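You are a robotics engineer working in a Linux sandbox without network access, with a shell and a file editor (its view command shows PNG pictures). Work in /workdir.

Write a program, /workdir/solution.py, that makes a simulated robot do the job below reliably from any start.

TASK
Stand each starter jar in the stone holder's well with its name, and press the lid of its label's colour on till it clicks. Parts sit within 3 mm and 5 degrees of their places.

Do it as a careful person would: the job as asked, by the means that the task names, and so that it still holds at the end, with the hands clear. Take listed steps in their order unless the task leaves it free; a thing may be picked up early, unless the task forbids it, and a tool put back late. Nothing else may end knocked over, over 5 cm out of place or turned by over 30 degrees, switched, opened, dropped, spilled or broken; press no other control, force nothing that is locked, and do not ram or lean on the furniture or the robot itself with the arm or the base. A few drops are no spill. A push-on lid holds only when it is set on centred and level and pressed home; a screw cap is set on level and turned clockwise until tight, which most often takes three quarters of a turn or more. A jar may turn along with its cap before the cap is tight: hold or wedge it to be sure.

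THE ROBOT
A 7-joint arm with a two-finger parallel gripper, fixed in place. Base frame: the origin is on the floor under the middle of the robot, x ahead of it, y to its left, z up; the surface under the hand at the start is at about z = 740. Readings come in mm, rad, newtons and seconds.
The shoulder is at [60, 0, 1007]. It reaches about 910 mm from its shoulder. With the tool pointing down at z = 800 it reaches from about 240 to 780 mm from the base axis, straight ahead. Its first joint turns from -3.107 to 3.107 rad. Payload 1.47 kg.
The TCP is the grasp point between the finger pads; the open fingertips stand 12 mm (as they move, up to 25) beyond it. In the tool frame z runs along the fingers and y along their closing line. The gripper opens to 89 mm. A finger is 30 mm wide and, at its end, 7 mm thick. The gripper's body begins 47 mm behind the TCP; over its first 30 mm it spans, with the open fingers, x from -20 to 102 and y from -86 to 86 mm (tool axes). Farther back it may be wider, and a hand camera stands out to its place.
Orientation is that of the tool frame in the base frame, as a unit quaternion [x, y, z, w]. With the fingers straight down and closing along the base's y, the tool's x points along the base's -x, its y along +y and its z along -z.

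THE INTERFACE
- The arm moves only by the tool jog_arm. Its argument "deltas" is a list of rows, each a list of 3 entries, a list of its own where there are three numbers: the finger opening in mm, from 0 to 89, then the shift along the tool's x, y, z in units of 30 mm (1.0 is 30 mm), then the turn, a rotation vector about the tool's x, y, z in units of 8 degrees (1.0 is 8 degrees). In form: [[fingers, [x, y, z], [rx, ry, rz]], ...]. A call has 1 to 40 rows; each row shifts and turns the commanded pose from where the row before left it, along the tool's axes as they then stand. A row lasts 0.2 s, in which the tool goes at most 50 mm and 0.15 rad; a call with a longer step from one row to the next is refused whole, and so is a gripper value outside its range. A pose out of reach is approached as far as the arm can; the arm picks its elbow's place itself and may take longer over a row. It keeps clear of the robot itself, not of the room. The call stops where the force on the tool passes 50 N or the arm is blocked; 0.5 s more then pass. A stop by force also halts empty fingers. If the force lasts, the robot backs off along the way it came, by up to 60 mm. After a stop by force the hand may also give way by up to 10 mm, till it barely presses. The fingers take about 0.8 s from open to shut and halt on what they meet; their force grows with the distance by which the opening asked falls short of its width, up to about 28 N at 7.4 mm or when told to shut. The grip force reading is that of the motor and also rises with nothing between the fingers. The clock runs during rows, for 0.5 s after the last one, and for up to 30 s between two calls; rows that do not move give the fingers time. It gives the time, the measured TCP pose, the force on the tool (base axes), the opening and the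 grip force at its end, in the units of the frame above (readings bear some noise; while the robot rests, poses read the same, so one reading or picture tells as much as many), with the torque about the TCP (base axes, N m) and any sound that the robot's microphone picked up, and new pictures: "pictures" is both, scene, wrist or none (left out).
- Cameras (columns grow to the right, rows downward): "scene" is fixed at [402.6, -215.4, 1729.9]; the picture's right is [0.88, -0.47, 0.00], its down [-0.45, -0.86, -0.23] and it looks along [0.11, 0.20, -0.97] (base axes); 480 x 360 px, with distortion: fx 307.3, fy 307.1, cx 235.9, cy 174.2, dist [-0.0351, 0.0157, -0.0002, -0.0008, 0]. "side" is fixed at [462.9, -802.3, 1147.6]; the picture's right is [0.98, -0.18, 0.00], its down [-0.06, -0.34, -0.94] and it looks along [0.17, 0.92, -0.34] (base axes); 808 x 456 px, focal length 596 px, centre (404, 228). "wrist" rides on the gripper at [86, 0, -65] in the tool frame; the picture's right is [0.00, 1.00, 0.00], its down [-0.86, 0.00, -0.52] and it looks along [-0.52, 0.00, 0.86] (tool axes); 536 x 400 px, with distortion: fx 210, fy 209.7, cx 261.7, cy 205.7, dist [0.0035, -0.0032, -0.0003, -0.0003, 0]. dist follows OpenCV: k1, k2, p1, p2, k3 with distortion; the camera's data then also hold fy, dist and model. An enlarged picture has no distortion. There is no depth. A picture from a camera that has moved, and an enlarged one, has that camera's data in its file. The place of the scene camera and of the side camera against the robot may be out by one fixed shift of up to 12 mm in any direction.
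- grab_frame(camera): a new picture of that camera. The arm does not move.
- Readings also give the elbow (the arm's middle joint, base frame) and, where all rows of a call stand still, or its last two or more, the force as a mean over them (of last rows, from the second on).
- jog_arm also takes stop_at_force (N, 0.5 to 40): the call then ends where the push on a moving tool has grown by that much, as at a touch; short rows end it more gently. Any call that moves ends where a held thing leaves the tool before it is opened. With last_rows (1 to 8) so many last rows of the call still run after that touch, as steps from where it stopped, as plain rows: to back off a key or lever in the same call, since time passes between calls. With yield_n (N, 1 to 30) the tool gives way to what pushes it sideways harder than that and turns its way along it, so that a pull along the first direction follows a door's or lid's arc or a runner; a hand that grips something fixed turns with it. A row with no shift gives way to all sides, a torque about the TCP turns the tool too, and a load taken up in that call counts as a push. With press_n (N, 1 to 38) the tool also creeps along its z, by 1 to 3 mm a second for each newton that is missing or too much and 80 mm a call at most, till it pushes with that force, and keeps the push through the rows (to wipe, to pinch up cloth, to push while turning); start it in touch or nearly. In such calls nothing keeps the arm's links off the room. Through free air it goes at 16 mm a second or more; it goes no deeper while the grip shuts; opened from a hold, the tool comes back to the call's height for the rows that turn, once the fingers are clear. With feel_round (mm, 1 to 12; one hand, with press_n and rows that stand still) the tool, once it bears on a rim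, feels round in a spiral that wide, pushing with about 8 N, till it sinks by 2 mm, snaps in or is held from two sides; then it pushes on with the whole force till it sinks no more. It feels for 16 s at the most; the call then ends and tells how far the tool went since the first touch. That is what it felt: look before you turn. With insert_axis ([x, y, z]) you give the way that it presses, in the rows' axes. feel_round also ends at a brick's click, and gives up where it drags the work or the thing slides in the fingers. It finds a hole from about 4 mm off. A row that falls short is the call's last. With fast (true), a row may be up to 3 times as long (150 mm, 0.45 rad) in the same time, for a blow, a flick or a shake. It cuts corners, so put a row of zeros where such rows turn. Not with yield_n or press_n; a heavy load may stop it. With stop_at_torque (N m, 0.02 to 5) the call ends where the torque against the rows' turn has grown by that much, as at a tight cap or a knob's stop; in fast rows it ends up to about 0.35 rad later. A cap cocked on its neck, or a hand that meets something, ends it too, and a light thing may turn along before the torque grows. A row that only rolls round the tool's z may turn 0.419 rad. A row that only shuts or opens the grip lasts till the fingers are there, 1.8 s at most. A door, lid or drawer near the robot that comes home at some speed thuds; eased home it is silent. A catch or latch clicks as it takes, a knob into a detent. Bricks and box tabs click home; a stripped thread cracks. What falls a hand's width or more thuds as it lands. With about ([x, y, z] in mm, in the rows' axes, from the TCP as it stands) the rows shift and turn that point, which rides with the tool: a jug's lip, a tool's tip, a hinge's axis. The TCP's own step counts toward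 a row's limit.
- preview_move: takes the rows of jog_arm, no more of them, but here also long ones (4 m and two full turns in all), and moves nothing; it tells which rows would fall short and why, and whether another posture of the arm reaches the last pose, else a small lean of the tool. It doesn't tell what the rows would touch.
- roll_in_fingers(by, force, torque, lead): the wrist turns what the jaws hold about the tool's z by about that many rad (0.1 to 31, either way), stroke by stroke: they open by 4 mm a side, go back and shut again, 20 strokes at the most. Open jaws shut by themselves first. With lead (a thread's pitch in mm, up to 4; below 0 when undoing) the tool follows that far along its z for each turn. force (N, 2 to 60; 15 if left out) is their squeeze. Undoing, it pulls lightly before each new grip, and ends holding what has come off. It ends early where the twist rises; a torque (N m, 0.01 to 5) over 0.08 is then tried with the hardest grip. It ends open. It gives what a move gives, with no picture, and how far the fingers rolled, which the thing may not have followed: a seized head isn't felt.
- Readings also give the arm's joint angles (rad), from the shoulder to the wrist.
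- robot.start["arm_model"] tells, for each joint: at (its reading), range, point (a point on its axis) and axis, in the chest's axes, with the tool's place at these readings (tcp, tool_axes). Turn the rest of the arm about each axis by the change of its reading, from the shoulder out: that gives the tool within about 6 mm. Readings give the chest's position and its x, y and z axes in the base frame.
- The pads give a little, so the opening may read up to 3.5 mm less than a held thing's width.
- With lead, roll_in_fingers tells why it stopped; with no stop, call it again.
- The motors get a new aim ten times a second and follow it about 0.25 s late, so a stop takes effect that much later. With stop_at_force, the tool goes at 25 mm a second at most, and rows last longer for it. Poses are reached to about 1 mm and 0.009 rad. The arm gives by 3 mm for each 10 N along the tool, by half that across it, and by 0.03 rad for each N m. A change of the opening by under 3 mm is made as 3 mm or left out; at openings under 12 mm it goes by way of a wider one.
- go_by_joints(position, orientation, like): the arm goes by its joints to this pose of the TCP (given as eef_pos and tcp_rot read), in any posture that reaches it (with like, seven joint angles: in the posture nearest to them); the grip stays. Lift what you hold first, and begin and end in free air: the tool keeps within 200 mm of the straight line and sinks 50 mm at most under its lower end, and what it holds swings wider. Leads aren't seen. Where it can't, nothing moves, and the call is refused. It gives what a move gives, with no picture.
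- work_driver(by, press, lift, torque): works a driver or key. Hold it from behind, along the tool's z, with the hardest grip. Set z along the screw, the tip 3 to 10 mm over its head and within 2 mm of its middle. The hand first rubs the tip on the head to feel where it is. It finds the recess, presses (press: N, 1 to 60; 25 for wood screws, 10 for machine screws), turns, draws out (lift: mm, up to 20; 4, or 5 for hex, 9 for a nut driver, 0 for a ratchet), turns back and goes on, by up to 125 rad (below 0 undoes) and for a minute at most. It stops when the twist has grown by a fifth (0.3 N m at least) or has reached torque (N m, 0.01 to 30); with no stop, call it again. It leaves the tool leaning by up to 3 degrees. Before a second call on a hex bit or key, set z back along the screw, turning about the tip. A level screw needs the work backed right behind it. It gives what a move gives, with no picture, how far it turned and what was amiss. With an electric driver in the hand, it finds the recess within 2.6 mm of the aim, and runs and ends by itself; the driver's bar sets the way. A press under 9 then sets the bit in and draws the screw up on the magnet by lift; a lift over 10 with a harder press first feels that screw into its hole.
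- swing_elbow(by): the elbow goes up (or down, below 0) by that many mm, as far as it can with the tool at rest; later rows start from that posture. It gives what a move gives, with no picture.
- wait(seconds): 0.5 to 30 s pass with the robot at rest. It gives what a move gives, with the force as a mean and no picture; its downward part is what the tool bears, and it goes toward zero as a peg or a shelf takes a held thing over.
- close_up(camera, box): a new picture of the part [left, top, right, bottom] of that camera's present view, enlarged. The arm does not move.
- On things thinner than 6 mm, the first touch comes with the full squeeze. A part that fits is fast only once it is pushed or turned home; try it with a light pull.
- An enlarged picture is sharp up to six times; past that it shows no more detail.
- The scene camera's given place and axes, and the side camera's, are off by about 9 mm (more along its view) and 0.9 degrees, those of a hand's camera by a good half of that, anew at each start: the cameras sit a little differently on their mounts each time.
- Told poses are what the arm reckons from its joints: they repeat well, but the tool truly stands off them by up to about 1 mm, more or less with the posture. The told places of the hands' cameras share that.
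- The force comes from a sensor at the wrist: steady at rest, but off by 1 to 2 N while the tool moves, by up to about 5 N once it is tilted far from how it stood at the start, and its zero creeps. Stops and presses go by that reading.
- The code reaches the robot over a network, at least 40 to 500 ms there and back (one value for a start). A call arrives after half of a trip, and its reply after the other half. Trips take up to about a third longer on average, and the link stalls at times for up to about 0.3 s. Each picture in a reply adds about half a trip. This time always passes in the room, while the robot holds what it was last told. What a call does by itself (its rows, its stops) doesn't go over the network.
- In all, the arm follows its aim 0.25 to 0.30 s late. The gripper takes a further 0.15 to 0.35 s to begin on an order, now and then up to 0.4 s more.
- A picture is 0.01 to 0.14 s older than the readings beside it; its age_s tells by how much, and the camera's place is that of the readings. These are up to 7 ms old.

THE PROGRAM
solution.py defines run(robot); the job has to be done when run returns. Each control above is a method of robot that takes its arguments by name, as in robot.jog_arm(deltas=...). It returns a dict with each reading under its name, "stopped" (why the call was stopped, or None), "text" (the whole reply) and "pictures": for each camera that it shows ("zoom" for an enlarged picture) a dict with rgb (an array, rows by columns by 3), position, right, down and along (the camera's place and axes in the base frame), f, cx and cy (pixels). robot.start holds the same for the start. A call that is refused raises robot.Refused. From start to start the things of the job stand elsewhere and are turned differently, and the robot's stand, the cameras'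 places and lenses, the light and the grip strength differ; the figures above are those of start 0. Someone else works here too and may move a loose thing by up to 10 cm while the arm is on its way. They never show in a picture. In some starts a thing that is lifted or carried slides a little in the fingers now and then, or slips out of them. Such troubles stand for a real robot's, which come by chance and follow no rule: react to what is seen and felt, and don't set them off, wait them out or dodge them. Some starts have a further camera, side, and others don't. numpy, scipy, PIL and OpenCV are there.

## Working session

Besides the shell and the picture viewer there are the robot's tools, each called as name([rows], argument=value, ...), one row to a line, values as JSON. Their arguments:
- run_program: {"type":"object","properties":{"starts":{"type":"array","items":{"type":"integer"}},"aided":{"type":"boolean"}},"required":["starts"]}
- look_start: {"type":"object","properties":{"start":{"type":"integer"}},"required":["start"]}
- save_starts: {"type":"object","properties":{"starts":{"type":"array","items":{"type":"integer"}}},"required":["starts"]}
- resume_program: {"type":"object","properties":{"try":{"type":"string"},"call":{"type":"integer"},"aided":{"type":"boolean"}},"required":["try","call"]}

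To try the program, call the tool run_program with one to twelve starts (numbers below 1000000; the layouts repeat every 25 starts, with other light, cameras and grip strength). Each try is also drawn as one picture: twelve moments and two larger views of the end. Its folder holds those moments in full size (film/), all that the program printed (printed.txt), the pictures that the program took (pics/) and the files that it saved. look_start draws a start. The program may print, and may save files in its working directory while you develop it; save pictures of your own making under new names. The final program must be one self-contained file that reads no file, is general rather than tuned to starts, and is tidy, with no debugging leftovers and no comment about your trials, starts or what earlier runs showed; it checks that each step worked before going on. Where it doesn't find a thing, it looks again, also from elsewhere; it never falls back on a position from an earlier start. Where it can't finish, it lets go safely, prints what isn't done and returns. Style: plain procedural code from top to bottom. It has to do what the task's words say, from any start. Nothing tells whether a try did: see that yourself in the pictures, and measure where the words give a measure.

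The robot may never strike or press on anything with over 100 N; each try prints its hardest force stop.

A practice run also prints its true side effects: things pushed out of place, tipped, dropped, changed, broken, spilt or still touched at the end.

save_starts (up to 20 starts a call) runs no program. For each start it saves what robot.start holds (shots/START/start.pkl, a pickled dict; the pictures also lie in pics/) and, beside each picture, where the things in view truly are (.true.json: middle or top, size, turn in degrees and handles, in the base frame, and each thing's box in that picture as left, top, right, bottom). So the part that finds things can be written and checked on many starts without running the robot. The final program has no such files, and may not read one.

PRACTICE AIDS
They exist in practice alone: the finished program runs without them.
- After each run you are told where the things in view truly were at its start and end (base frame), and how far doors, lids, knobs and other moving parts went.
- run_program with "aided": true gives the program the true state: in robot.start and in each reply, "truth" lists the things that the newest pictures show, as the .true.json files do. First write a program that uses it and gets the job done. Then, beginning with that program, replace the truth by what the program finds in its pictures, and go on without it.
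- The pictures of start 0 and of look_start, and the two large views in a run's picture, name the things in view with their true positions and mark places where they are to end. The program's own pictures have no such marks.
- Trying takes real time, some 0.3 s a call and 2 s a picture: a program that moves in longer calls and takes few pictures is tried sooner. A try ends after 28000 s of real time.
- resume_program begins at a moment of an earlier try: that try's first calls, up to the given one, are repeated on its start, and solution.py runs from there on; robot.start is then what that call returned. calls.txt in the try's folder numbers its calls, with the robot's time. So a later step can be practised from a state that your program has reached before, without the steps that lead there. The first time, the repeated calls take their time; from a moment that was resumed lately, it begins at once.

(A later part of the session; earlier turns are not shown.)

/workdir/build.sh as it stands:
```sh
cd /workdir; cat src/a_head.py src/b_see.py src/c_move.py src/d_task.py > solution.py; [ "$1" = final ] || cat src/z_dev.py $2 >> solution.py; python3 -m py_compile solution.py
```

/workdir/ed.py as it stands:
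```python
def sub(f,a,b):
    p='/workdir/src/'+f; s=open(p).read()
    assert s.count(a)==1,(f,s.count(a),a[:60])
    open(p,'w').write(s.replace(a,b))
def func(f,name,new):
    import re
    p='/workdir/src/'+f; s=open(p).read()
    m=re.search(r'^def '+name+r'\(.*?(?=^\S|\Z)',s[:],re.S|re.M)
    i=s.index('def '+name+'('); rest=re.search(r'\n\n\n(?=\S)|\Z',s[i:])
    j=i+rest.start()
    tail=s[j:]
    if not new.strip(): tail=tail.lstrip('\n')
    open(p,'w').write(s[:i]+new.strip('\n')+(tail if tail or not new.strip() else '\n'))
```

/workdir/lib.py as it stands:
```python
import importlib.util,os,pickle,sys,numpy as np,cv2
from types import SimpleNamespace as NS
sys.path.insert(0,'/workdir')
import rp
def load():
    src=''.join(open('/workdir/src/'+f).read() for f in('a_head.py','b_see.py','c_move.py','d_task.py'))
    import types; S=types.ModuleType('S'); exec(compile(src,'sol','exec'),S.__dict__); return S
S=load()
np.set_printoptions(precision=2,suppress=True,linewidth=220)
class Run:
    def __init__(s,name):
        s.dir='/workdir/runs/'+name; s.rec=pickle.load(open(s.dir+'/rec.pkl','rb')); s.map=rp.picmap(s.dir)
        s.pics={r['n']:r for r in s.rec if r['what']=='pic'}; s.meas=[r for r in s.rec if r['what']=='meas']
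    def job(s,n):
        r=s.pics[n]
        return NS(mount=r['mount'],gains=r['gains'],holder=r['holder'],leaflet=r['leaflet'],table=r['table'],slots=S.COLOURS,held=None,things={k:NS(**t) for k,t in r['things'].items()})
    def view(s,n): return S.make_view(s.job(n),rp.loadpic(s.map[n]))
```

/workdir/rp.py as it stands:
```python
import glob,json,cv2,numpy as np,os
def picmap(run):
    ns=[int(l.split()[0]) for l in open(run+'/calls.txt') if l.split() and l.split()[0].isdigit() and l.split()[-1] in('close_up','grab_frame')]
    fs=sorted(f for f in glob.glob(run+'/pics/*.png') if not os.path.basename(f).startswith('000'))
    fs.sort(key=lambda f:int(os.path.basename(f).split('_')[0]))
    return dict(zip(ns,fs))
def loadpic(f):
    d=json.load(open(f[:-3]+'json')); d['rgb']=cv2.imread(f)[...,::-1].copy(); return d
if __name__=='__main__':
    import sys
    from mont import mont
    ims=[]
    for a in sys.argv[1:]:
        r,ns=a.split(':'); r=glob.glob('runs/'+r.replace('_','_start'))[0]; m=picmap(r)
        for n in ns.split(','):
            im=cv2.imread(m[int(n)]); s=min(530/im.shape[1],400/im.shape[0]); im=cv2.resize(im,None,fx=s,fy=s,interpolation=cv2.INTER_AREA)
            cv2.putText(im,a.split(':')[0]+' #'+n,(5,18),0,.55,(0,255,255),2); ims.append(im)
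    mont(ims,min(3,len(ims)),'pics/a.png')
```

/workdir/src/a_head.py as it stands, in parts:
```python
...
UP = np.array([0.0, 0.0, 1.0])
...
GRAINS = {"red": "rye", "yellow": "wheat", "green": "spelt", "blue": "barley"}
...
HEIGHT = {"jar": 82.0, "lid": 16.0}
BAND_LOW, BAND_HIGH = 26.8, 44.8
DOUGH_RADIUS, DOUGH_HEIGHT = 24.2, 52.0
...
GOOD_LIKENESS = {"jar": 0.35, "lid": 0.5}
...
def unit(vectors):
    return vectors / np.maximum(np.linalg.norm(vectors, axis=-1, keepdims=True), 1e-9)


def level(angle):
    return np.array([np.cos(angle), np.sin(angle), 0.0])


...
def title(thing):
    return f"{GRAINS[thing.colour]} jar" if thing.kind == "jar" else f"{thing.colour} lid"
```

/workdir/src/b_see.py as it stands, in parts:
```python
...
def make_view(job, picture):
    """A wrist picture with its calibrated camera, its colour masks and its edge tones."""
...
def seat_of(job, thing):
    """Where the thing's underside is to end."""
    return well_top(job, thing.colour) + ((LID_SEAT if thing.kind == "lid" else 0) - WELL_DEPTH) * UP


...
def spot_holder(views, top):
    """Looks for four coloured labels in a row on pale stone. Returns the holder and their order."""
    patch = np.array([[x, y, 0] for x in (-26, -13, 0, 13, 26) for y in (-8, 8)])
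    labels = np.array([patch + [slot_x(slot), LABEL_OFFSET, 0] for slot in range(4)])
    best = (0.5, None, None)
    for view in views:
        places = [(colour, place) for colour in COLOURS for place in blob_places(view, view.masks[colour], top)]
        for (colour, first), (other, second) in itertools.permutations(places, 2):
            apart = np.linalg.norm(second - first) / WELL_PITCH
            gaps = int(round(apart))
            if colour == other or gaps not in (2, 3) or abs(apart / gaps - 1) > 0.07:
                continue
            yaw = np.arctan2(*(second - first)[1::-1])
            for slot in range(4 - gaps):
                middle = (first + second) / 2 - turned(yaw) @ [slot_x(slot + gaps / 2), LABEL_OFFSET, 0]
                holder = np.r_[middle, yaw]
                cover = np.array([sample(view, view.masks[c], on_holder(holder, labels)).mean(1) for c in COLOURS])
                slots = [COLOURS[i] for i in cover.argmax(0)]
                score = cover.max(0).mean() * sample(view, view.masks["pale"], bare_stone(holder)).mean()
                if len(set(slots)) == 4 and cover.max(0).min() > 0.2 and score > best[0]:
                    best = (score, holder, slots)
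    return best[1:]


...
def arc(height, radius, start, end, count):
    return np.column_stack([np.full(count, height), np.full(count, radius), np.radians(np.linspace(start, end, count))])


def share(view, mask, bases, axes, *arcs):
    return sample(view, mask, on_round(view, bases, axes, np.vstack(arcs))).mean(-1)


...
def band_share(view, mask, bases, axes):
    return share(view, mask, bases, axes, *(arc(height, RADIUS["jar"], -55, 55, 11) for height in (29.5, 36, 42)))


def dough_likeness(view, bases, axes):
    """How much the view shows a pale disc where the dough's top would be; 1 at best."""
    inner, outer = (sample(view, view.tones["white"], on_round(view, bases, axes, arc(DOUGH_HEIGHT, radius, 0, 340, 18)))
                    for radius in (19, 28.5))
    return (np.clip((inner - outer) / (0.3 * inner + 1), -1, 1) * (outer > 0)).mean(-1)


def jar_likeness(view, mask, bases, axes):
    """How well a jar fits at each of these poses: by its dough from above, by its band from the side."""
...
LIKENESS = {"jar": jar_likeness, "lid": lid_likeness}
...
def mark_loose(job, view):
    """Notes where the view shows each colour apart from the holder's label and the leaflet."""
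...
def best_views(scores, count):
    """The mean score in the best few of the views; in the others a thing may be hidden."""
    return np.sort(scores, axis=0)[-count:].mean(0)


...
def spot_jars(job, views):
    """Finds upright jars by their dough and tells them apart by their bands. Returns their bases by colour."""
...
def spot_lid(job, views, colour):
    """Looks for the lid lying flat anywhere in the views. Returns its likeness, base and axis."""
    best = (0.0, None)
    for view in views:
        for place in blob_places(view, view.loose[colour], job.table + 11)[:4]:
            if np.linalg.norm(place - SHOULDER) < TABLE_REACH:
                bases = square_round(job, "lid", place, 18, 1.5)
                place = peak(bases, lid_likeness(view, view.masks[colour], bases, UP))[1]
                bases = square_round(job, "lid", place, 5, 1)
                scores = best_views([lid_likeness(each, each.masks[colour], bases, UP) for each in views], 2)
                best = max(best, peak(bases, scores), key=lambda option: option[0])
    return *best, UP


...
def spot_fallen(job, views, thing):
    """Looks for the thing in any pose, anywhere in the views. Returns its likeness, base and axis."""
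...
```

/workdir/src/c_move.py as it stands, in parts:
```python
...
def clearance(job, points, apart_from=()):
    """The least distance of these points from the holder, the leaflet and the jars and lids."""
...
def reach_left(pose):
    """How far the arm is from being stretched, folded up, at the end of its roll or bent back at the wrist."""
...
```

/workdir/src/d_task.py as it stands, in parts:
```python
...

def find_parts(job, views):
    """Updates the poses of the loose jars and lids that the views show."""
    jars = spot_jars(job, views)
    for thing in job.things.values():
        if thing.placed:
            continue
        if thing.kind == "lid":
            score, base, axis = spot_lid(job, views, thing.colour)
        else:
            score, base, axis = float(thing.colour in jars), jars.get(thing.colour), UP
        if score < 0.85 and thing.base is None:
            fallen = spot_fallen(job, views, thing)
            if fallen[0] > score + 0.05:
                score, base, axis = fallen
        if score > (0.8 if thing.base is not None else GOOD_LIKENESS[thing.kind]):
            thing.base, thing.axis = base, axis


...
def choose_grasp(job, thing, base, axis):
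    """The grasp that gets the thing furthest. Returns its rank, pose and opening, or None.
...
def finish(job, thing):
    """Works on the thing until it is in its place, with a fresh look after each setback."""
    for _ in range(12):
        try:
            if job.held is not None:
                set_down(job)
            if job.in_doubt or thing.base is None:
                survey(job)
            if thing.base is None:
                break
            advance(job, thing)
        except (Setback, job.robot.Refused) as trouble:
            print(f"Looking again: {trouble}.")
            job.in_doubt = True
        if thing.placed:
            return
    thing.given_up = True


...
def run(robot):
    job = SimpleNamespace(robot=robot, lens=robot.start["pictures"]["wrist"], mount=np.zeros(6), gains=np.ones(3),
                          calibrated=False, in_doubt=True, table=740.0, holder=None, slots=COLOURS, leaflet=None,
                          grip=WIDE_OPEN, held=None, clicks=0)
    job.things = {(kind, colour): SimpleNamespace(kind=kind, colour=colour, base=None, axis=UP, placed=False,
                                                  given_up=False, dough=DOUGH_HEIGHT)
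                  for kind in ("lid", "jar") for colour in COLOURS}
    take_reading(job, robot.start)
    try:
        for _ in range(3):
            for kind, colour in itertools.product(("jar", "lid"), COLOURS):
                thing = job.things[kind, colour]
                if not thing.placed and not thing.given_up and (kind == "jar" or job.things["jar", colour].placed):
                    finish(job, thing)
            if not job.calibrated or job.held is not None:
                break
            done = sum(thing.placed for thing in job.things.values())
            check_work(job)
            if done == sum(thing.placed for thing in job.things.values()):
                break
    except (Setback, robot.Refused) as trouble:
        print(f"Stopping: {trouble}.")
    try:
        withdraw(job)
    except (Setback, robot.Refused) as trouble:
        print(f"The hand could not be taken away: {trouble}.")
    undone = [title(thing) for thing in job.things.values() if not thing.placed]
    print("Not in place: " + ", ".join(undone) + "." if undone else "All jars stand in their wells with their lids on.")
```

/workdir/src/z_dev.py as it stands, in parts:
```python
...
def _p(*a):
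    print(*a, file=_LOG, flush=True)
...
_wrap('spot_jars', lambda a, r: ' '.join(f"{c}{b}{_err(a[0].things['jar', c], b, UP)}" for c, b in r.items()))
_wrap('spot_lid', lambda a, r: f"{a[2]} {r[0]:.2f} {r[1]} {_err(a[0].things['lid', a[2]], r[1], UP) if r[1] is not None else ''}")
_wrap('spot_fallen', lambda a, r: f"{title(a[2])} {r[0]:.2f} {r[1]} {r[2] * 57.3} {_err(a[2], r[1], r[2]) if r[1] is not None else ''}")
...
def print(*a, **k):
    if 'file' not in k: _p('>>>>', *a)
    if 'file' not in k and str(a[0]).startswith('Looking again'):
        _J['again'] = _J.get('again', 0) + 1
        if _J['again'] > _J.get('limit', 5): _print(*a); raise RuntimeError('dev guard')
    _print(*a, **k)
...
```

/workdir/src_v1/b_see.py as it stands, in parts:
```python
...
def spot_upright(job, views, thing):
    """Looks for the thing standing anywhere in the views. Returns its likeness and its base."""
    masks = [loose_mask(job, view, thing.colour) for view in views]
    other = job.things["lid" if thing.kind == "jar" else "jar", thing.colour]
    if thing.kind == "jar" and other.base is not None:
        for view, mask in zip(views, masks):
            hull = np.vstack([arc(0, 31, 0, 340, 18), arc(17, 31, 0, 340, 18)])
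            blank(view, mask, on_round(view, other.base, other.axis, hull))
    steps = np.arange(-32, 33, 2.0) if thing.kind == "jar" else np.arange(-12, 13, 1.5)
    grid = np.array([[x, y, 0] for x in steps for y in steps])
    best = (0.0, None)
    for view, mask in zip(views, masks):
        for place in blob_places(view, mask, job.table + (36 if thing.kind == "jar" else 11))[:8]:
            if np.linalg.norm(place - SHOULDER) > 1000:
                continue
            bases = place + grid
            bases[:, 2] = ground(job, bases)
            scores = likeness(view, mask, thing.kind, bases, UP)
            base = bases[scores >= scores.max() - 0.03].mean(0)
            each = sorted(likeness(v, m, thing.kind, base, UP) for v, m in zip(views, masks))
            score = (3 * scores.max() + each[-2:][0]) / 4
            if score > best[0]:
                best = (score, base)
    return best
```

View /workdir/pics/a.png

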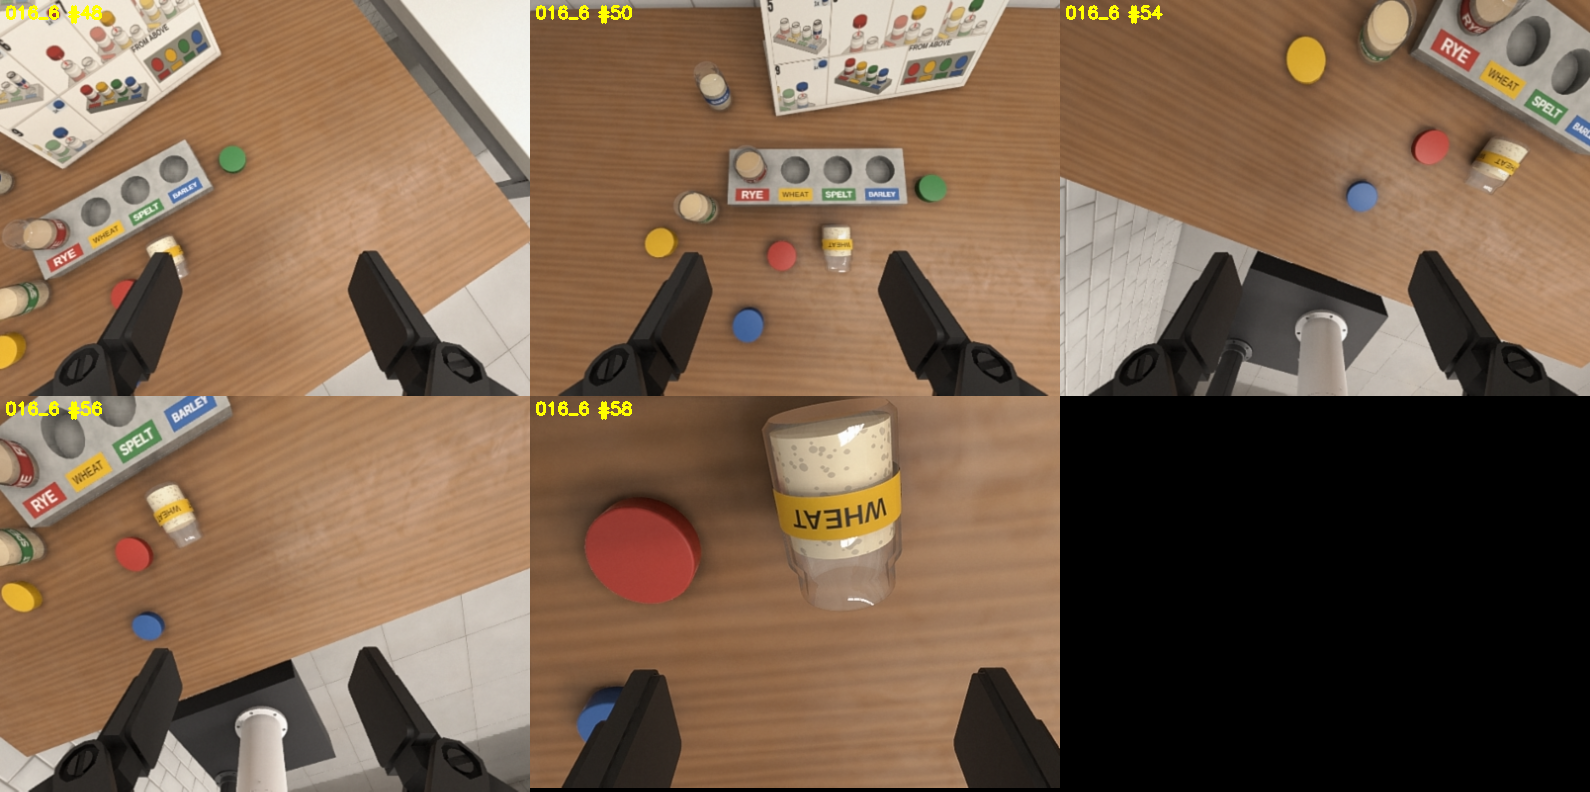

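```bash
cd /workdir && cat > t_fall.py <<'E'
from lib import *
import time
def surveys(run):
    R=Run(run); out=[]; cur=[]
    names={int(l.split()[0]):l.split()[-1] for l in open(R.dir+'/calls.txt') if l.split() and l.split()[0].isdigit()}
    for n in sorted(names):
        if names[n]=='grab_frame':
            if cur and n-cur[-1]>3 or len(cur)==5: out.append(cur); cur=[]
            cur.append(n)
    out.append(cur); return R,[c for c in out if len(c)==5]
def truth(R,n):
    T={}
    for k in sorted(R.pics):
        if k<=n:
            for t in R.pics[k]['truth'] or []: T[t['name']]=t
    return T
if __name__=='__main__':
  for run in sys.argv[1:]:
    R,ss=surveys(run); seen=set()
    for ns in ss[1:]:
        job=R.job(ns[-1]); views=[S.make_view(job,rp.loadpic(R.map[n])) for n in ns]; T=truth(R,ns[-1])
        for v in views: S.mark_loose(job,v)
        for (kind,c),t in job.things.items():
            if t.placed or t.given_up or t.base is not None: continue
            tr=T[c+' lid' if kind=='lid' else S.GRAINS[c]+' starter jar']
            if (kind,c,tuple(tr['centre'])) in seen: continue
            seen.add((kind,c,tuple(tr['centre'])))
            if kind=='jar':
                b=S.spot_jars(job,views).get(c); up=None if b is None else S.best_views([S.jar_likeness(v,v.loose[c],b,S.UP) for v in views],3)
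            else: up,b,_=S.spot_lid(job,views,c)
            t0=time.time(); f=S.spot_fallen(job,views,t)
            H=S.HEIGHT[kind]/2
            print(run,ns[0],S.title(t),tr['centre'],tr['tilt'],'| up',up if up is None else round(float(up),2),None if b is None else (b+H*S.UP-tr['centre']).round(),'| fallen %.2f'%f[0],None if f[1] is None else ((f[1]+H*f[2]-tr['centre']).round(),round(np.degrees(np.arccos(f[2][2]))), f[2].round(1)),'%.1fs'%(time.time()-t0))
E
python3 t_fall.py 016_start6 016_start0 016_start2 016_start10 015_start8 2>&1 | sed 's/array//g'
```

```text
016_start6 48 wheat jar [544.0, -85.0, 767.0] 90 | up 0.38 [-20.  15.  13.] | fallen 1.30 (([13., -2.,  1.]), 89, ([ 1. , -0.1,  0. ])) 2.0s
016_start0 136 barley jar [740.0, -70.0, 799.0] 48 | up 0.34 [ 0. -1. 13.] | fallen 1.20 (([ -6.,   6., -11.]), 135, ([-0.5,  0.5, -0.7])) 2.1s
016_start0 300 red lid [539.0, 183.0, 748.0] 180 | up 1.0 [-1.  1. -1.] | fallen 1.00 (([-1., -1.,  2.]), 7, ([0.1, 0.1, 1. ])) 0.9s
016_start2 48 wheat jar [643.0, -256.0, 781.0] 0 | up 0.6 [-0. -1. -1.] | fallen 0.69 (([-2.,  3.,  3.]), 3, ([-0., -0.,  1.])) 2.1s
016_start2 131 barley jar [764.0, 255.0, 781.0] 0 | up 0.53 [-4. -1. -1.] | fallen 0.61 (([-3., -2.,  4.]), 7, ([-0.1, -0. ,  1. ])) 2.0s
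016_start2 168 red lid [693.0, 104.0, 748.0] 180 | up 1.0 [-0.  1. -1.] | fallen 1.00 (([-0.,  1.,  0.]), 3, ([-0., -0.,  1.])) 0.9s
016_start2 237 yellow lid [638.0, 88.0, 748.0] 180 | up 1.0 [-0.  0. -1.] | fallen 1.00 (([-2.,  1.,  1.]), 4, ([0.1, 0. , 1. ])) 0.9s
016_start2 304 green lid [713.0, -203.0, 748.0] 0 | up 0.98 [-0. -0. -1.] | fallen 0.83 (([-1.,  1.,  2.]), 5, ([ 0.1, -0.1,  1. ])) 0.9s
016_start2 350 blue lid [514.0, -193.0, 748.0] 180 | up 1.0 [-1.  1. -1.] | fallen 1.00 (([-1., -0.,  2.]), 5, ([ 0. , -0.1,  1. ])) 0.8s
016_start10 161 spelt jar [680.0, -74.0, 813.0] 0 | up 0.62 [ 2.  2. -2.] | fallen 0.74 (([ 4.,  2., -2.]), 24, ([-0.4, -0. ,  0.9])) 1.9s
016_start10 222 red lid [668.0, 10.0, 780.0] 180 | up 0.95 [ 0.  3. -2.] | fallen 0.95 (([-2., -0., -0.]), 20, ([-0.2, -0.3,  0.9])) 0.8s
016_start10 289 yellow lid [798.0, 8.0, 748.0] 0 | up 0.73 [ 3.  1. -2.] | fallen 0.58 (([2., 0., 2.]), 7, ([0.1, 0. , 1. ])) 0.8s
015_start8 50 red lid [444.0, 155.0, 748.0] 180 | up 1.0 [ 1.  0. -1.] | fallen 1.00 (([ 1., -0.,  1.]), 4, ([-0. , -0.1,  1. ])) 0.8s
015_start8 72 rye jar [511.0, -274.0, 781.0] 0 | up 0.93 [-0.  1. -1.] | fallen 0.96 (([1., 1., 4.]), 7, ([-0. ,  0.1,  1. ])) 1.9s
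```

```bash
cd /workdir && for f in 009_start5 010_start1 011_start11 013_start18 015_start8; do echo == $f; grep -B7 -A18 "slipped out" runs/$f/dev.txt | grep -v "meas\|find_route\|choose\|spot_leaf\|spot_lid" | grep -B6 "slipped\|TRUTH" | grep -v "go_0\|w88.9\|w89" | cut -c1-170; done | head -70
```

```text
== 009_start5
#118 t220.5 jog2  p[555.9, 82.5, 786.1] F[-0.1, -0.4, -0.7] w77.9 q[-0.1  0.4  0.2  2.1 -0.1  0.7 -0.4]  
#119 t222.9 jog7 {'stop_at_force': 5} p[555.7, 82.7, 762.0] F[0.1, -0.4, -0.4] w77.9 q[-0.   0.4  0.2  2.1 -0.2  0.6 -0.4]  
#121 t226.2 jog2  p[555.7, 82.7, 762.2] F[0.14, -0.36, -0.37] w54.5 q[-0.   0.4  0.2  2.1 -0.2  0.6 -0.4]  
#122 t227.4 jog1  p[555.5, 82.1, 774.1] F[-0.1, -0.4, -0.6] w54.5 q[-0.1  0.4  0.2  2.1 -0.1  0.6 -0.4]  
>>>> Trying again: the part slipped out of the fingers.
== 010_start1
#26 t51.2 wai0 p[655.6, -324.3, 808.7] F[-0.07, 0.33, -1.85] w53.9 q[-0.6  0.9  0.2  1.1 -0.2  1.1  0.1] 
   pick_up 1.93N 
   .. #28 TRUTH rye starter jar [664.0, -302.0, 785.0] -> [667.0, -313.0, 781.0] tilt 0
#28 t56.4 jog2 p[680.8, -183.3, 848.1] F[-0.12, 0.16, 0.06] w63.5 q[-0.5  0.7  0.3  1.3 -0.2  1.1  0.1] 
#29 t57.8 jog4 p[680.4, -182.5, 907.5] F[-0.3, 0.4, -0.3] w63.5 q[-0.5  0.7  0.3  1.3 -0.2  1.2  0.1] 
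>>>> Looking again: the rye jar slipped out of the fingers.
--
--
#833 t1358.5 jog1 p[542.5, -195.2, 774.3] F[-1.4, -0.4, -0.2] w54.8 q[-0.9  1.3  1.2  1.3  2.  -1.3 -2.5] 
#834 t1359.6 wai0 p[542.7, -194.7, 774.2] F[-1.4, -0.25, -0.28] w54.8 q[-0.9  1.3  1.2  1.3  2.  -1.3 -2.5] 
   pick_up 0.32N 
#836 t1363.8 jog2 p[590.7, -192.0, 793.2] F[-1.48, -0.25, -0.2] w63.5 q[-0.7  1.4  1.2  0.8  2.  -1.5 -2.5] 
#837 t1365.4 jog4 p[590.4, -192.0, 853.4] F[-1.3, -0.4, 0.1] w63.5 q[-0.6  1.3  1.2  0.6  2.  -1.6 -2.6] 
>>>> Looking again: the blue lid slipped out of the fingers.
== 011_start11
#25 t50.7 jog1 p[432.1, -169.0, 808.4] F[0.0, -0.3, -2.1] w54.1 q[-1.   0.1  0.6  2.5 -0.1  0.6 -0.1] 
#26 t52.0 wai0 p[432.2, -169.2, 808.4] F[-0.05, -0.18, -2.09] w54.1 q[-1.   0.1  0.6  2.5 -0.1  0.6 -0.1] 
   pick_up 1.94N 
#28 t56.8 jog2 p[445.5, -158.9, 858.1] F[-0.14, -0.19, -0.19] w64.3 q[-1.  -0.   0.6  2.4  0.   0.8 -0.2] 
#29 t58.5 jog4 p[445.3, -158.8, 918.7] F[0.1, -0.2, -0.1] w64.3 q[-1.  -0.1  0.6  2.3  0.1  0.9 -0.2] 
>>>> Looking again: the rye jar slipped out of the fingers.
== 013_start18
#25 t49.3 jog1 p[685.4, -374.7, 805.4] F[0.2, 0.0, -2.9] w53.5 q[-0.4  1.  -0.2  1.1  0.2  0.9 -0.1] 
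#26 t50.5 wai0 p[686.0, -374.6, 808.0] F[0.35, -0.03, -2.23] w53.5 q[-0.4  1.  -0.2  1.1  0.2  0.9 -0.1] 
   pick_up 2.13N 
#28 t57.7 jog2 p[622.0, -225.7, 848.2] F[0.52, -0.01, -0.3] w64.3 q[-0.2  0.5 -0.2  1.8  0.1  0.7 -0. ] 
#29 t59.3 jog4 p[621.6, -226.0, 908.7] F[0.3, 0.0, -0.3] w64.3 q[-0.2  0.4 -0.2  1.8  0.1  0.8 -0. ] 
>>>> Looking again: the rye jar slipped out of the fingers.
== 015_start8
#64 t127.7 jog2 p[517.8, -282.2, 799.2] F[-0.36, 0.15, 0.02] w54.1 q[-0.3  0.5 -0.3  2.   0.2  0.7 -0.1] 
#65 t128.6 jog1 p[517.5, -282.2, 807.8] F[-0.2, 0.3, -2.1] w54.1 q[-0.3  0.4 -0.3  2.   0.2  0.8 -0.1] 
   pick_up  
#67 t133.0 jog2 p[534.0, -254.6, 849.1] F[-0.37, 0.34, 0.03] w63.7 q[-0.2  0.4 -0.3  1.9  0.1  0.9 -0.1] 
#68 t134.5 jog4 p[533.5, -254.7, 909.0] F[0.1, 0.1, -0.4] w63.7 q[-0.2  0.3 -0.3  1.9  0.1  1.  -0.1] 
>>>> Looking again: the rye jar slipped out of the fingers.
```

```bash
cd /workdir && cat > /tmp/e.py <<'E'
from ed import *
func('b_see.py','jar_likeness','''
def jar_likeness(view, mask, bases, axes):
    """How well a jar fits at each of these poses: by its dough from above, by its band and dough from the side."""
    rise = (unit(view.origin - bases - DOUGH_HEIGHT * axes) * axes).sum(-1)
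    steep = np.maximum(rise, 0) ** 2
    beside = [arc(BAND_LOW - 4, 28.5, -50, 50, 7), arc(BAND_HIGH + 4, 26.5, -50, 50, 7), arc(36, 33, -90, 90, 2)]
    side = band_share(view, mask, bases, axes) - sum(share(view, mask, bases, axes, spots) for spots in beside) / 2
    overhang = (DOUGH_RADIUS * np.abs(rise) / np.sqrt(1.05 - rise ** 2))[..., None] * axes
    full = share(view, view.tones["white"], bases - overhang, axes, arc(11, 8, -90, 90, 2), arc(15, 14, -90, 90, 2))
    empty = share(view, view.tones["white"], bases + overhang, axes, arc(64, 8, -90, 90, 2), arc(60, 14, -90, 90, 2))
    side += 0.3 * np.clip((full - empty) / (0.3 * full + 1), -1, 1) * (np.abs(rise) < 0.8)
    return steep * dough_likeness(view, bases, axes) + (1 - steep) * side
''')
E
PYTHONPATH=. python3 /tmp/e.py; python3 t_fall.py 016_start6 016_start0 016_start2 016_start10 015_start8 013_start18 011_start11 2>&1 | sed 's/array//g' | grep jar;  python3 rp.py 016_0:136,138,140,142,144
```

```text
016_start6 48 wheat jar [544.0, -85.0, 767.0] 90 | up 0.32 [-20.  15.  13.] | fallen 1.27 (([1., 1., 2.]), 94, ([-1. ,  0. , -0.1])) 1.9s
016_start0 136 barley jar [740.0, -70.0, 799.0] 48 | up 0.41 [ 0. -1. 13.] | fallen 1.04 (([-2., -1., -3.]), 52, ([ 0.7, -0.4,  0.6])) 1.9s
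016_start2 48 wheat jar [643.0, -256.0, 781.0] 0 | up 0.56 [-0. -1. -1.] | fallen 0.64 (([-1.,  2.,  4.]), 13, ([-0.1,  0.2,  1. ])) 1.9s
016_start2 131 barley jar [764.0, 255.0, 781.0] 0 | up 0.58 [-4. -1. -1.] | fallen 0.64 (([-2.,  0.,  0.]), 2, ([ 0., -0.,  1.])) 1.8s
016_start10 161 spelt jar [680.0, -74.0, 813.0] 0 | up 0.63 [ 2.  2. -2.] | fallen 0.74 (([ 4., -1.,  0.]), 26, ([-0.4,  0.1,  0.9])) 1.9s
015_start8 72 rye jar [511.0, -274.0, 781.0] 0 | up 0.98 [-0.  1. -1.] | fallen 0.99 (([1., 3., 3.]), 3, ([-0.,  0.,  1.])) 1.8s
013_start18 33 rye jar [651.0, -281.0, 781.0] 0 | up 0.54 [-2.  2. -2.] | fallen 0.61 (([-3.,  3.,  1.]), 7, ([-0.1,  0.1,  1. ])) 1.9s
011_start11 31 rye jar [425.0, -164.0, 781.0] 0 | up 0.84 [ 0. -1. -1.] | fallen 0.87 (([0., 1., 1.]), 5, ([ 0.1, -0. ,  1. ])) 1.9s
```

View /workdir/pics/a.png

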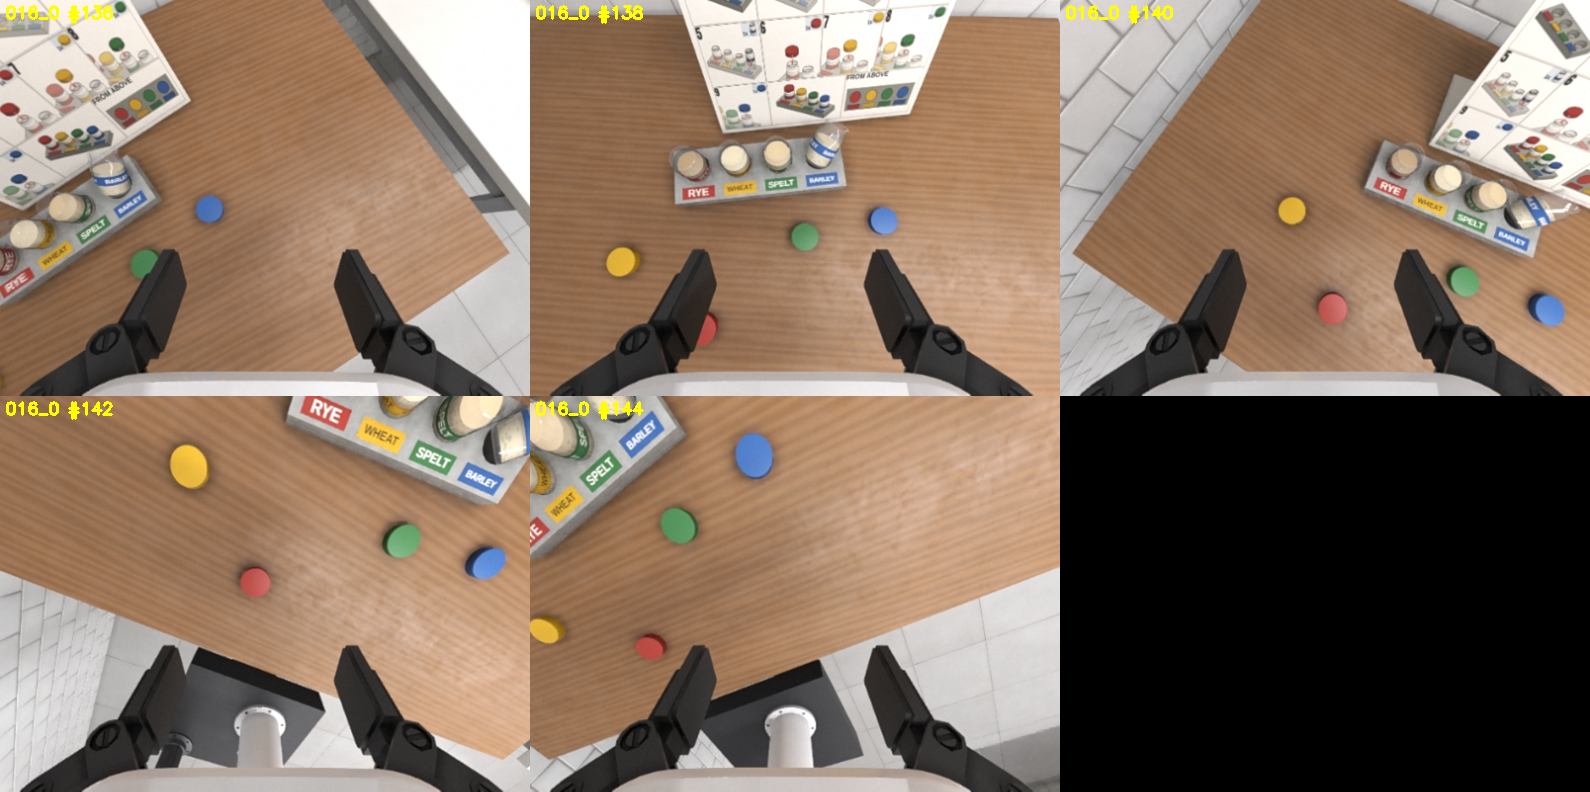

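```bash
cd /workdir && cat > /tmp/e.py <<'E'
from ed import *
sub('b_see.py','(np.abs(rise) < 0.8)','(np.abs(rise) < 0.7)')
func('d_task.py','find_parts','''
def find_parts(job, views):
    """Updates the poses of the loose jars and lids that the views show; a lost one may have fallen over."""
    jars = spot_jars(job, views)
    for (kind, colour), thing in job.things.items():
        if thing.placed:
            continue
        score, base = spot_lid(job, views, colour) if kind == "lid" else (float(colour in jars), jars.get(colour))
        axis = UP
        if thing.base is None and (thing.setbacks or score < GOOD_LIKENESS[kind]):
            upright = [0 if base is None else LIKENESS[kind](view, view.loose[colour], base, UP) for view in views]
            fallen = spot_fallen(job, views, thing)
            if fallen[0] > best_views(upright, 3) + 0.5 / (2 + thing.setbacks):
                score, base, axis = fallen
        if score > (0.8 if thing.base is not None else GOOD_LIKENESS[kind]):
            thing.base, thing.axis = base, axis
''')
sub('b_see.py','Returns its likeness, base and axis."""\n    best = (0.0, None)','Returns its likeness and its base."""\n    best = (0.0, None)')
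sub('b_see.py','    return *best, UP\n','    return best\n')
sub('d_task.py','''            job.in_doubt = True
        if thing.placed:''','''            job.in_doubt, thing.setbacks = True, thing.setbacks + 1
        if thing.placed:''')
sub('d_task.py','given_up=False, dough=DOUGH_HEIGHT)','given_up=False, setbacks=0, dough=DOUGH_HEIGHT)')
E
PYTHONPATH=. python3 /tmp/e.py; sed -i "s/_err(a\[0\].things\['lid', a\[2\]\], r\[1\], UP)/_err(a[0].things['lid', a[2]], r[1], UP)/" src/z_dev.py
grep -h "TRUTH" runs/01[0-5]*/dev.txt | grep '!!' | cut -c1-120 | head -20
cat > t_room.py <<'E'
from lib import *
import glob,re
rng=np.random.default_rng(int(sys.argv[1])); bad=0; n=0; ranks=[]
for s in range(int(sys.argv[1]),25,2):
    d=sorted(glob.glob(f'/workdir/runs/01[1-6]_start{s}'))[-1]; R=Run(d.split('/')[-1])
    k=min(k for k,r in R.pics.items() if all(t['base'] is not None for t in r['things'].values()) and r['leaflet'] is not None)
    for i,(kind,c) in enumerate([(a,b) for a in('jar','lid') for b in S.COLOURS]):
        job=R.job(k)
        for kk,cc in [(a,b) for a in('jar','lid') for b in S.COLOURS][:i]: t=job.things[kk,cc]; t.base=S.seat_of(job,t); t.placed=True
        t=job.things[kind,c]; b0=t.base.copy()
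        for _ in range(3):
            while True:
                t.base=b0+rng.uniform(40,100)*S.level(rng.uniform(0,6.3))
                gap=S.clearance(job,t.base[None]+8*S.UP,[t])-27.5
                if gap>8: break
            g=S.choose_grasp(job,t,t.base,S.UP); n+=1; ranks.append(9 if g is None else g[0])
            if g is None: print(s,S.title(t),t.base.round(),'gap %.0f'%gap,'r %.0f'%np.linalg.norm((t.base-S.SHOULDER)[:2]),'leaflet',job.leaflet.round(1),flush=True)
print(n,np.bincount(ranks))
E
(python3 t_room.py 0 > /tmp/r0.txt 2>&1 &) ; python3 t_room.py 1 > /tmp/r1.txt 2>&1; sleep 20; cat /tmp/r0.txt /tmp/r1.txt
```

```text
   !! #150 TRUTH rye starter jar [725.0, 59.0, 793.0] -> [725.0, 59.0, 802.0] tilt 0
   !! #152 TRUTH rye starter jar [725.0, 58.0, 802.0] -> [725.0, 59.0, 793.0] tilt 1
   !! #197 TRUTH wheat starter jar [721.0, -22.0, 793.0] -> [720.0, -22.0, 802.0] tilt 0
   !! #199 TRUTH wheat starter jar [720.0, -22.0, 802.0] -> [721.0, -22.0, 793.0] tilt 0
   !! #237 TRUTH spelt starter jar [715.0, -104.0, 793.0] -> [714.0, -104.0, 801.0] tilt 0
   !! #238 TRUTH spelt starter jar [714.0, -104.0, 801.0] -> [714.0, -104.0, 803.0] tilt 0
   !! #239 TRUTH spelt starter jar [714.0, -104.0, 803.0] -> [715.0, -104.0, 793.0] tilt 1
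   !! #279 TRUTH barley starter jar [710.0, -186.0, 793.0] -> [710.0, -186.0, 803.0] tilt 0
   !! #281 TRUTH barley starter jar [710.0, -186.0, 803.0] -> [710.0, -186.0, 793.0] tilt 0
   !! #24 TRUTH rye starter jar [432.0, -171.0, 781.0] -> [433.0, -169.0, 781.0] tilt 0
   !! #130 TRUTH rye starter jar [722.0, 76.0, 793.0] -> [724.0, 76.0, 793.0] tilt 0
   !! #150 TRUTH rye starter jar [723.0, 77.0, 793.0] -> [723.0, 77.0, 802.0] tilt 1
   !! #152 TRUTH rye starter jar [723.0, 76.0, 802.0] -> [723.0, 76.0, 793.0] tilt 1
   !! #190 TRUTH wheat starter jar [718.0, -5.0, 793.0] -> [718.0, -5.0, 803.0] tilt 0
   !! #192 TRUTH wheat starter jar [718.0, -5.0, 803.0] -> [718.0, -5.0, 793.0] tilt 0
   !! #242 TRUTH spelt starter jar [712.0, -87.0, 793.0] -> [712.0, -87.0, 803.0] tilt 0
   !! #244 TRUTH spelt starter jar [712.0, -87.0, 803.0] -> [712.0, -87.0, 793.0] tilt 0
   !! #266 TRUTH barley starter jar [705.0, -169.0, 793.0] -> [707.0, -169.0, 793.0] tilt 0
   !! #286 TRUTH barley starter jar [707.0, -169.0, 793.0] -> [707.0, -169.0, 803.0] tilt 0
   !! #288 TRUTH barley starter jar [707.0, -169.0, 803.0] -> [707.0, -169.0, 793.0] tilt 0
2 green lid [ 920. -372.  739.] gap 76 r 937 leaflet [861.3 -55.2   0. ]
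6 barley jar [919. 192. 739.] gap 110 r 880 leaflet [ 856.5 -175.2    0.2]
10 rye jar [ 681. -655.  738.] gap 182 r 903 leaflet [ 821.5 -260.    -0.1]
10 rye jar [ 652. -673.  738.] gap 211 r 896 leaflet [ 821.5 -260.    -0.1]
10 yellow lid [808.  49. 738.] gap 11 r 750 leaflet [ 821.5 -260.    -0.1]
12 wheat jar [ 935. -297.  739.] gap 103 r 924 leaflet [803.   71.5   0.1]
12 wheat jar [ 927. -216.  739.] gap 57 r 893 leaflet [803.   71.5   0.1]
20 wheat jar [ 915. -380.  739.] gap 20 r 935 leaflet [ 840.  -126.5    0.2]
312 [279  25   0   0   0   0   0   0   0   8]
5 green lid [770. 165. 738.] gap 8 r 729 leaflet [873.   56.5   0.1]
9 red lid [894. 147. 739.] gap 9 r 847 leaflet [ 835.  -108.5    0.1]
21 green lid [ 844. -443.  739.] gap 75 r 901 leaflet [ 881.5 -128.8   -0.1]
288 [264  21   0   0   0   0   0   0   0   3]
```

```bash
cd /workdir && python3 - <<'E'
from lib import *
for z in (800,770):
  for r in (840,860,880,900,920):
    print(z,r,[(round(S.reach_left(np.array([60+r,0,z,0,np.radians(l)]))),round(S.reach_left(np.array([60+r,0,z+100,0,np.radians(l)])))) for l in range(30,66,5)])
E
grep -h "spot_jars" runs/01[1-3]*/dev.txt | head -0; python3 - <<'E'
import glob,json,re,numpy as np
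# distances moved by someone else
for d in sorted(glob.glob('/workdir/runs/0*_start*')):
    try: t=open(d+'/dev.txt').read()
    except: continue
    for m in re.finditer(r'!! #(\d+) TRUTH (.*?) (\[.*?\]) -> (\[.*?\])',t):
        a,b=np.array(eval(m[3])),np.array(eval(m[4]))
        if 25<np.linalg.norm((a-b)[:2])<110 and a[2]==b[2] and '016' not in d and '015' not in d: print(d[-12:],m[1],m[2],a,b,round(np.linalg.norm(a-b)),'r',round(np.hypot(a[0]-60,a[1])),round(np.hypot(b[0]-60,b[1])))
E
```

```text
800 840 [(-3, -5), (11, 11), (22, 25), (14, 27), (-1, 11), (-15, -3), (-28, -17), (-39, -30)]
800 860 [(-23, -25), (-9, -9), (2, 5), (11, 17), (9, 20), (-5, 4), (-18, -10), (-29, -23)]
800 880 [(-42, -45), (-29, -29), (-17, -15), (-8, -3), (-2, 7), (2, 14), (-3, 0), (-12, -13)]
800 900 [(-62, -65), (-49, -49), (-37, -35), (-28, -23), (-22, -13), (-18, -6), (-16, -1), (-18, 1)]
800 920 [(-82, -85), (-69, -69), (-57, -55), (-48, -43), (-41, -33), (-37, -26), (-36, -21), (-37, -19)]
770 840 [(-5, -3), (8, 12), (18, 26), (11, 22), (-4, 7), (-17, -8), (-29, -21), (-39, -34)]
770 860 [(-25, -23), (-12, -8), (-1, 6), (7, 17), (8, 16), (-6, 0), (-18, -13), (-28, -26)]
770 880 [(-44, -43), (-32, -28), (-21, -14), (-13, -3), (-7, 6), (-4, 12), (-4, -3), (-10, -16)]
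770 900 [(-64, -63), (-52, -48), (-41, -34), (-33, -23), (-27, -14), (-24, -8), (-24, -4), (-26, -3)]
770 920 [(-84, -83), (-71, -68), (-61, -54), (-52, -43), (-47, -34), (-43, -28), (-43, -24), (-45, -23)]
s/011_start7 21 rye starter jar [ 581. -313.  781.] [ 502. -341.  781.] 84 r 608 558
/012_start13 45 rye starter jar [ 770. -310.  781.] [ 748. -261.  781.] 54 r 775 736
/012_start14 18 rye starter jar [ 529. -164.  781.] [ 579. -223.  781.] 77 r 497 565
/012_start16 18 rye starter jar [ 487. -270.  781.] [ 435. -292.  781.] 56 r 505 475
/012_start24 138 yellow lid [798. 257. 748.] [842. 328. 748.] 84 r 781 848
/013_start13 113 yellow lid [792. 141. 748.] [794. 193. 748.] 52 r 745 759
/013_start14 62 spelt starter jar [451. 240. 781.] [433. 296. 781.] 59 r 459 476
/013_start20 88 barley starter jar [603. 359. 781.] [587. 413. 781.] 56 r 651 670
/013_start21 37 wheat starter jar [ 535. -347.  781.] [ 455. -303.  781.] 91 r 588 498
```

```bash
cd /workdir && cat > x_dropjar.py <<'E'
# dev test: open the fingers in the middle of a jar's carry
_J['limit'] = 14
_rng = np.random.default_rng(int(_time.time() * 1000) % 2 ** 31)
_J['dropped'] = set()
def _drop(name, k):
    job = _J.get('job')
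    if job:
        for t in job.things.values():
            if t.kind == 'lid' and t.base is not None: t.given_up = True
    if name != 'jog_arm' or not job or job.held is None or 'press_n' in k or 'stop_at_force' in k: return
    key = title(job.held); rows = k['deltas']
    if key in _J['dropped'] or job.held.colour in ('red',) or len(rows) > 34: return
    if len(rows) >= 8:
        i = int(len(rows) * _rng.uniform(0.3, 0.6))
        rows = [list(r) for r in rows] + [[0, [0, 0, 0], [0, 0, 0]] for _ in range(6)]
        for r in rows[i:i + 3]: r[0] = 68
        k['deltas'] = rows; _J['dropped'].add(key)
        _p('>>>> TEST drop', key, i, len(rows) - 6)
_HOOK.append(_drop)
E
sh build.sh dev x_dropjar.py
```

```text
(no output)
```

run_program(starts=[6,0,7,15], aided=true)

```text
start 6: the program ran to its end; ended at 621 s after 354 calls; force stops 0; side effects: none; picture: runs/017_start6/film.png
truly, at the start (base frame, mm): jar holder middle [680.0, -50.0, 756.0], turned -90.0 degrees; rye starter jar middle [510.0, -253.0, 781.0], turned -128.0 degrees; wheat starter jar middle [559.0, -152.0, 781.0], turned -177.0 degrees; spelt starter jar middle [617.0, 171.0, 781.0], turned 20.0 degrees; barley starter jar middle [861.0, 154.0, 781.0], turned -57.0 degrees; red lid middle [528.0, 17.0, 748.0], turned 178.0 degrees; yellow lid middle [554.0, 252.0, 748.0], turned 178.0 degrees; green lid middle [659.0, -283.0, 748.0], turned 122.0 degrees; blue lid middle [405.0, 79.0, 748.0], turned 136.0 degrees
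truly, at the end (base frame, mm): jar holder middle [680.0, -50.0, 756.0], turned -90.0 degrees; rye starter jar middle [692.0, 73.0, 793.0], turned -92.0 degrees; wheat starter jar middle [539.0, -91.0, 767.0], turned -95.0 degrees; spelt starter jar middle [692.0, -92.0, 793.0], turned -24.0 degrees; barley starter jar middle [692.0, -172.0, 793.0], turned 57.0 degrees; red lid middle [528.0, 17.0, 748.0], turned 178.0 degrees; yellow lid middle [554.0, 252.0, 748.0], turned 178.0 degrees; green lid middle [659.0, -283.0, 748.0], turned 122.0 degrees; blue lid middle [405.0, 79.0, 748.0], turned 136.0 degrees
Looking again: the wheat jar slipped out of the fingers.
Looking again: the fingers did not get round the wheat jar.
Looking again: the fingers did not get round the wheat jar.
Looking again: the fingers did not get round the wheat jar.
Looking again: the wheat jar is not where it was.
Looking again: the fingers did not get round the wheat jar.
Looking again: the fingers did not get round the wheat jar.
Looking again: the fingers did not get round the wheat jar.
Looking again: the fingers did not get round the wheat jar.
Looking again: the fingers did not get round the wheat jar.
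Looking again: the fingers did not get round the wheat jar.
Looking again: the fingers did not get round the wheat jar.
Looking again: the spelt jar slipped out of the fingers.
Looking again: the barley jar slipped out of the fingers.
Not in place: red lid, yellow lid, green lid, blue lid, wheat jar.

start 0: the program ran to its end; ended at 588 s after 296 calls; force stops 0; side effects: none; picture: runs/017_start0/film.png
truly, at the start (base frame, mm): jar holder middle [701.0, 61.0, 756.0], turned -84.0 degrees; rye starter jar middle [411.0, -241.0, 781.0], turned -78.0 degrees; wheat starter jar middle [622.0, -337.0, 781.0], turned 107.0 degrees; spelt starter jar middle [672.0, 353.0, 781.0], turned -53.0 degrees; barley starter jar middle [566.0, 106.0, 781.0], turned -128.0 degrees; red lid middle [393.0, 164.0, 748.0], turned 79.0 degrees; yellow lid middle [515.0, 329.0, 748.0], turned 114.0 degrees; green lid middle [563.0, -32.0, 748.0], turned 12.0 degrees; blue lid middle [596.0, -192.0, 748.0], turned -12.0 degrees
truly, at the end (base frame, mm): jar holder middle [701.0, 61.0, 756.0], turned -84.0 degrees; rye starter jar middle [699.0, 184.0, 793.0], turned -28.0 degrees; wheat starter jar middle [553.0, -315.0, 767.0], turned 106.0 degrees; spelt starter jar middle [718.0, 21.0, 793.0], turned -80.0 degrees; barley starter jar middle [726.0, -59.0, 793.0], turned 168.0 degrees; red lid middle [393.0, 164.0, 748.0], turned 79.0 degrees; yellow lid middle [515.0, 329.0, 748.0], turned 114.0 degrees; green lid middle [555.0, -33.0, 748.0], turned 12.0 degrees; blue lid middle [447.0, -136.0, 748.0], turned 7.0 degrees
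Looking again: the wheat jar slipped out of the fingers.
Looking again: the fingers did not get round the wheat jar.
Looking again: the wheat jar is not where it was.
Looking again: the fingers did not get round the wheat jar.
Looking again: the wheat jar is not where it was.
Looking again: the fingers did not get round the wheat jar.
Looking again: the wheat jar is not where it was.
Looking again: the fingers did not get round the wheat jar.
Looking again: the wheat jar is not where it was.
Looking again: the fingers did not get round the wheat jar.
Looking again: the wheat jar is not where it was.
Looking again: the barley jar slipped out of the fingers.
Not in place: red lid, yellow lid, green lid, blue lid, wheat jar.

start 7: the program ran to its end; ended at 647 s after 338 calls; force stops 0; side effects: none; picture: runs/017_start7/film.png
truly, at the start (base frame, mm): jar holder middle [646.0, -13.0, 756.0], turned 83.0 degrees; rye starter jar middle [581.0, -313.0, 781.0], turned 13.0 degrees; wheat starter jar middle [589.0, -420.0, 781.0], turned -116.0 degrees; spelt starter jar middle [409.0, 54.0, 781.0], turned 26.0 degrees; barley starter jar middle [791.0, 217.0, 781.0], turned 50.0 degrees; red lid middle [640.0, 376.0, 748.0], turned -112.0 degrees; yellow lid middle [562.0, 217.0, 748.0], turned 115.0 degrees; green lid middle [795.0, -343.0, 748.0], turned 172.0 degrees; blue lid middle [506.0, 14.0, 748.0], turned 84.0 degrees
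truly, at the end (base frame, mm): jar holder middle [646.0, -13.0, 756.0], turned 83.0 degrees; rye starter jar middle [619.0, -135.0, 793.0], turned 31.0 degrees; wheat starter jar middle [630.0, -52.0, 793.0], turned -33.0 degrees; spelt starter jar middle [380.0, 242.0, 767.0], turned 13.0 degrees; barley starter jar middle [647.0, 110.0, 793.0], turned 38.0 degrees; red lid middle [640.0, 376.0, 748.0], turned -112.0 degrees; yellow lid middle [562.0, 217.0, 748.0], turned 115.0 degrees; green lid middle [795.0, -343.0, 748.0], turned 172.0 degrees; blue lid middle [508.0, 5.0, 748.0], turned 82.0 degrees
Looking again: the spelt jar slipped out of the fingers.
Looking again: the fingers did not close on the spelt jar.
Looking again: the fingers did not close on the spelt jar.
Looking again: the fingers did not get round the spelt jar.
Looking again: the fingers did not get round the spelt jar.
Looking again: the fingers did not get round the spelt jar.
Looking again: the pictures of the spelt jar do not agree.
Looking again: the pictures of the spelt jar do not agree.
Looking again: the fingers did not get round the spelt jar.
Looking again: the pictures of the spelt jar do not agree.
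Looking again: the fingers did not get round the spelt jar.
Looking again: the barley jar slipped out of the fingers.
Not in place: red lid, yellow lid, green lid, blue lid, spelt jar.

start 15: the program ran to its end; ended at 203 s after 115 calls; force stops 0; side effects: none; picture: runs/017_start15/film.png
truly, at the start (base frame, mm): jar holder middle [658.0, -92.0, 756.0], turned -96.0 degrees; rye starter jar middle [774.0, -331.0, 781.0], turned -128.0 degrees; wheat starter jar middle [528.0, -321.0, 781.0], turned -74.0 degrees; spelt starter jar middle [732.0, 338.0, 781.0], turned 39.0 degrees; barley starter jar middle [739.0, 207.0, 781.0], turned -163.0 degrees; red lid middle [608.0, 153.0, 748.0], turned -108.0 degrees; yellow lid middle [515.0, -5.0, 748.0], turned -5.0 degrees; green lid middle [784.0, -157.0, 748.0], turned -89.0 degrees; blue lid middle [489.0, -141.0, 748.0], turned 139.0 degrees
truly, at the end (base frame, mm): jar holder middle [658.0, -92.0, 756.0], turned -96.0 degrees; rye starter jar middle [683.0, 29.0, 793.0], turned -99.0 degrees; wheat starter jar middle [675.0, -52.0, 793.0], turned 174.0 degrees; spelt starter jar middle [666.0, -133.0, 793.0], turned -50.0 degrees; barley starter jar middle [658.0, -215.0, 793.0], turned 119.0 degrees; red lid middle [608.0, 153.0, 748.0], turned -108.0 degrees; yellow lid middle [515.0, -5.0, 748.0], turned -5.0 degrees; green lid middle [784.0, -157.0, 748.0], turned -89.0 degrees; blue lid middle [489.0, -141.0, 748.0], turned 139.0 degrees
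Looking again: the wheat jar can't be made out in the fingers.
Not in place: red lid, yellow lid, green lid, blue lid.
```

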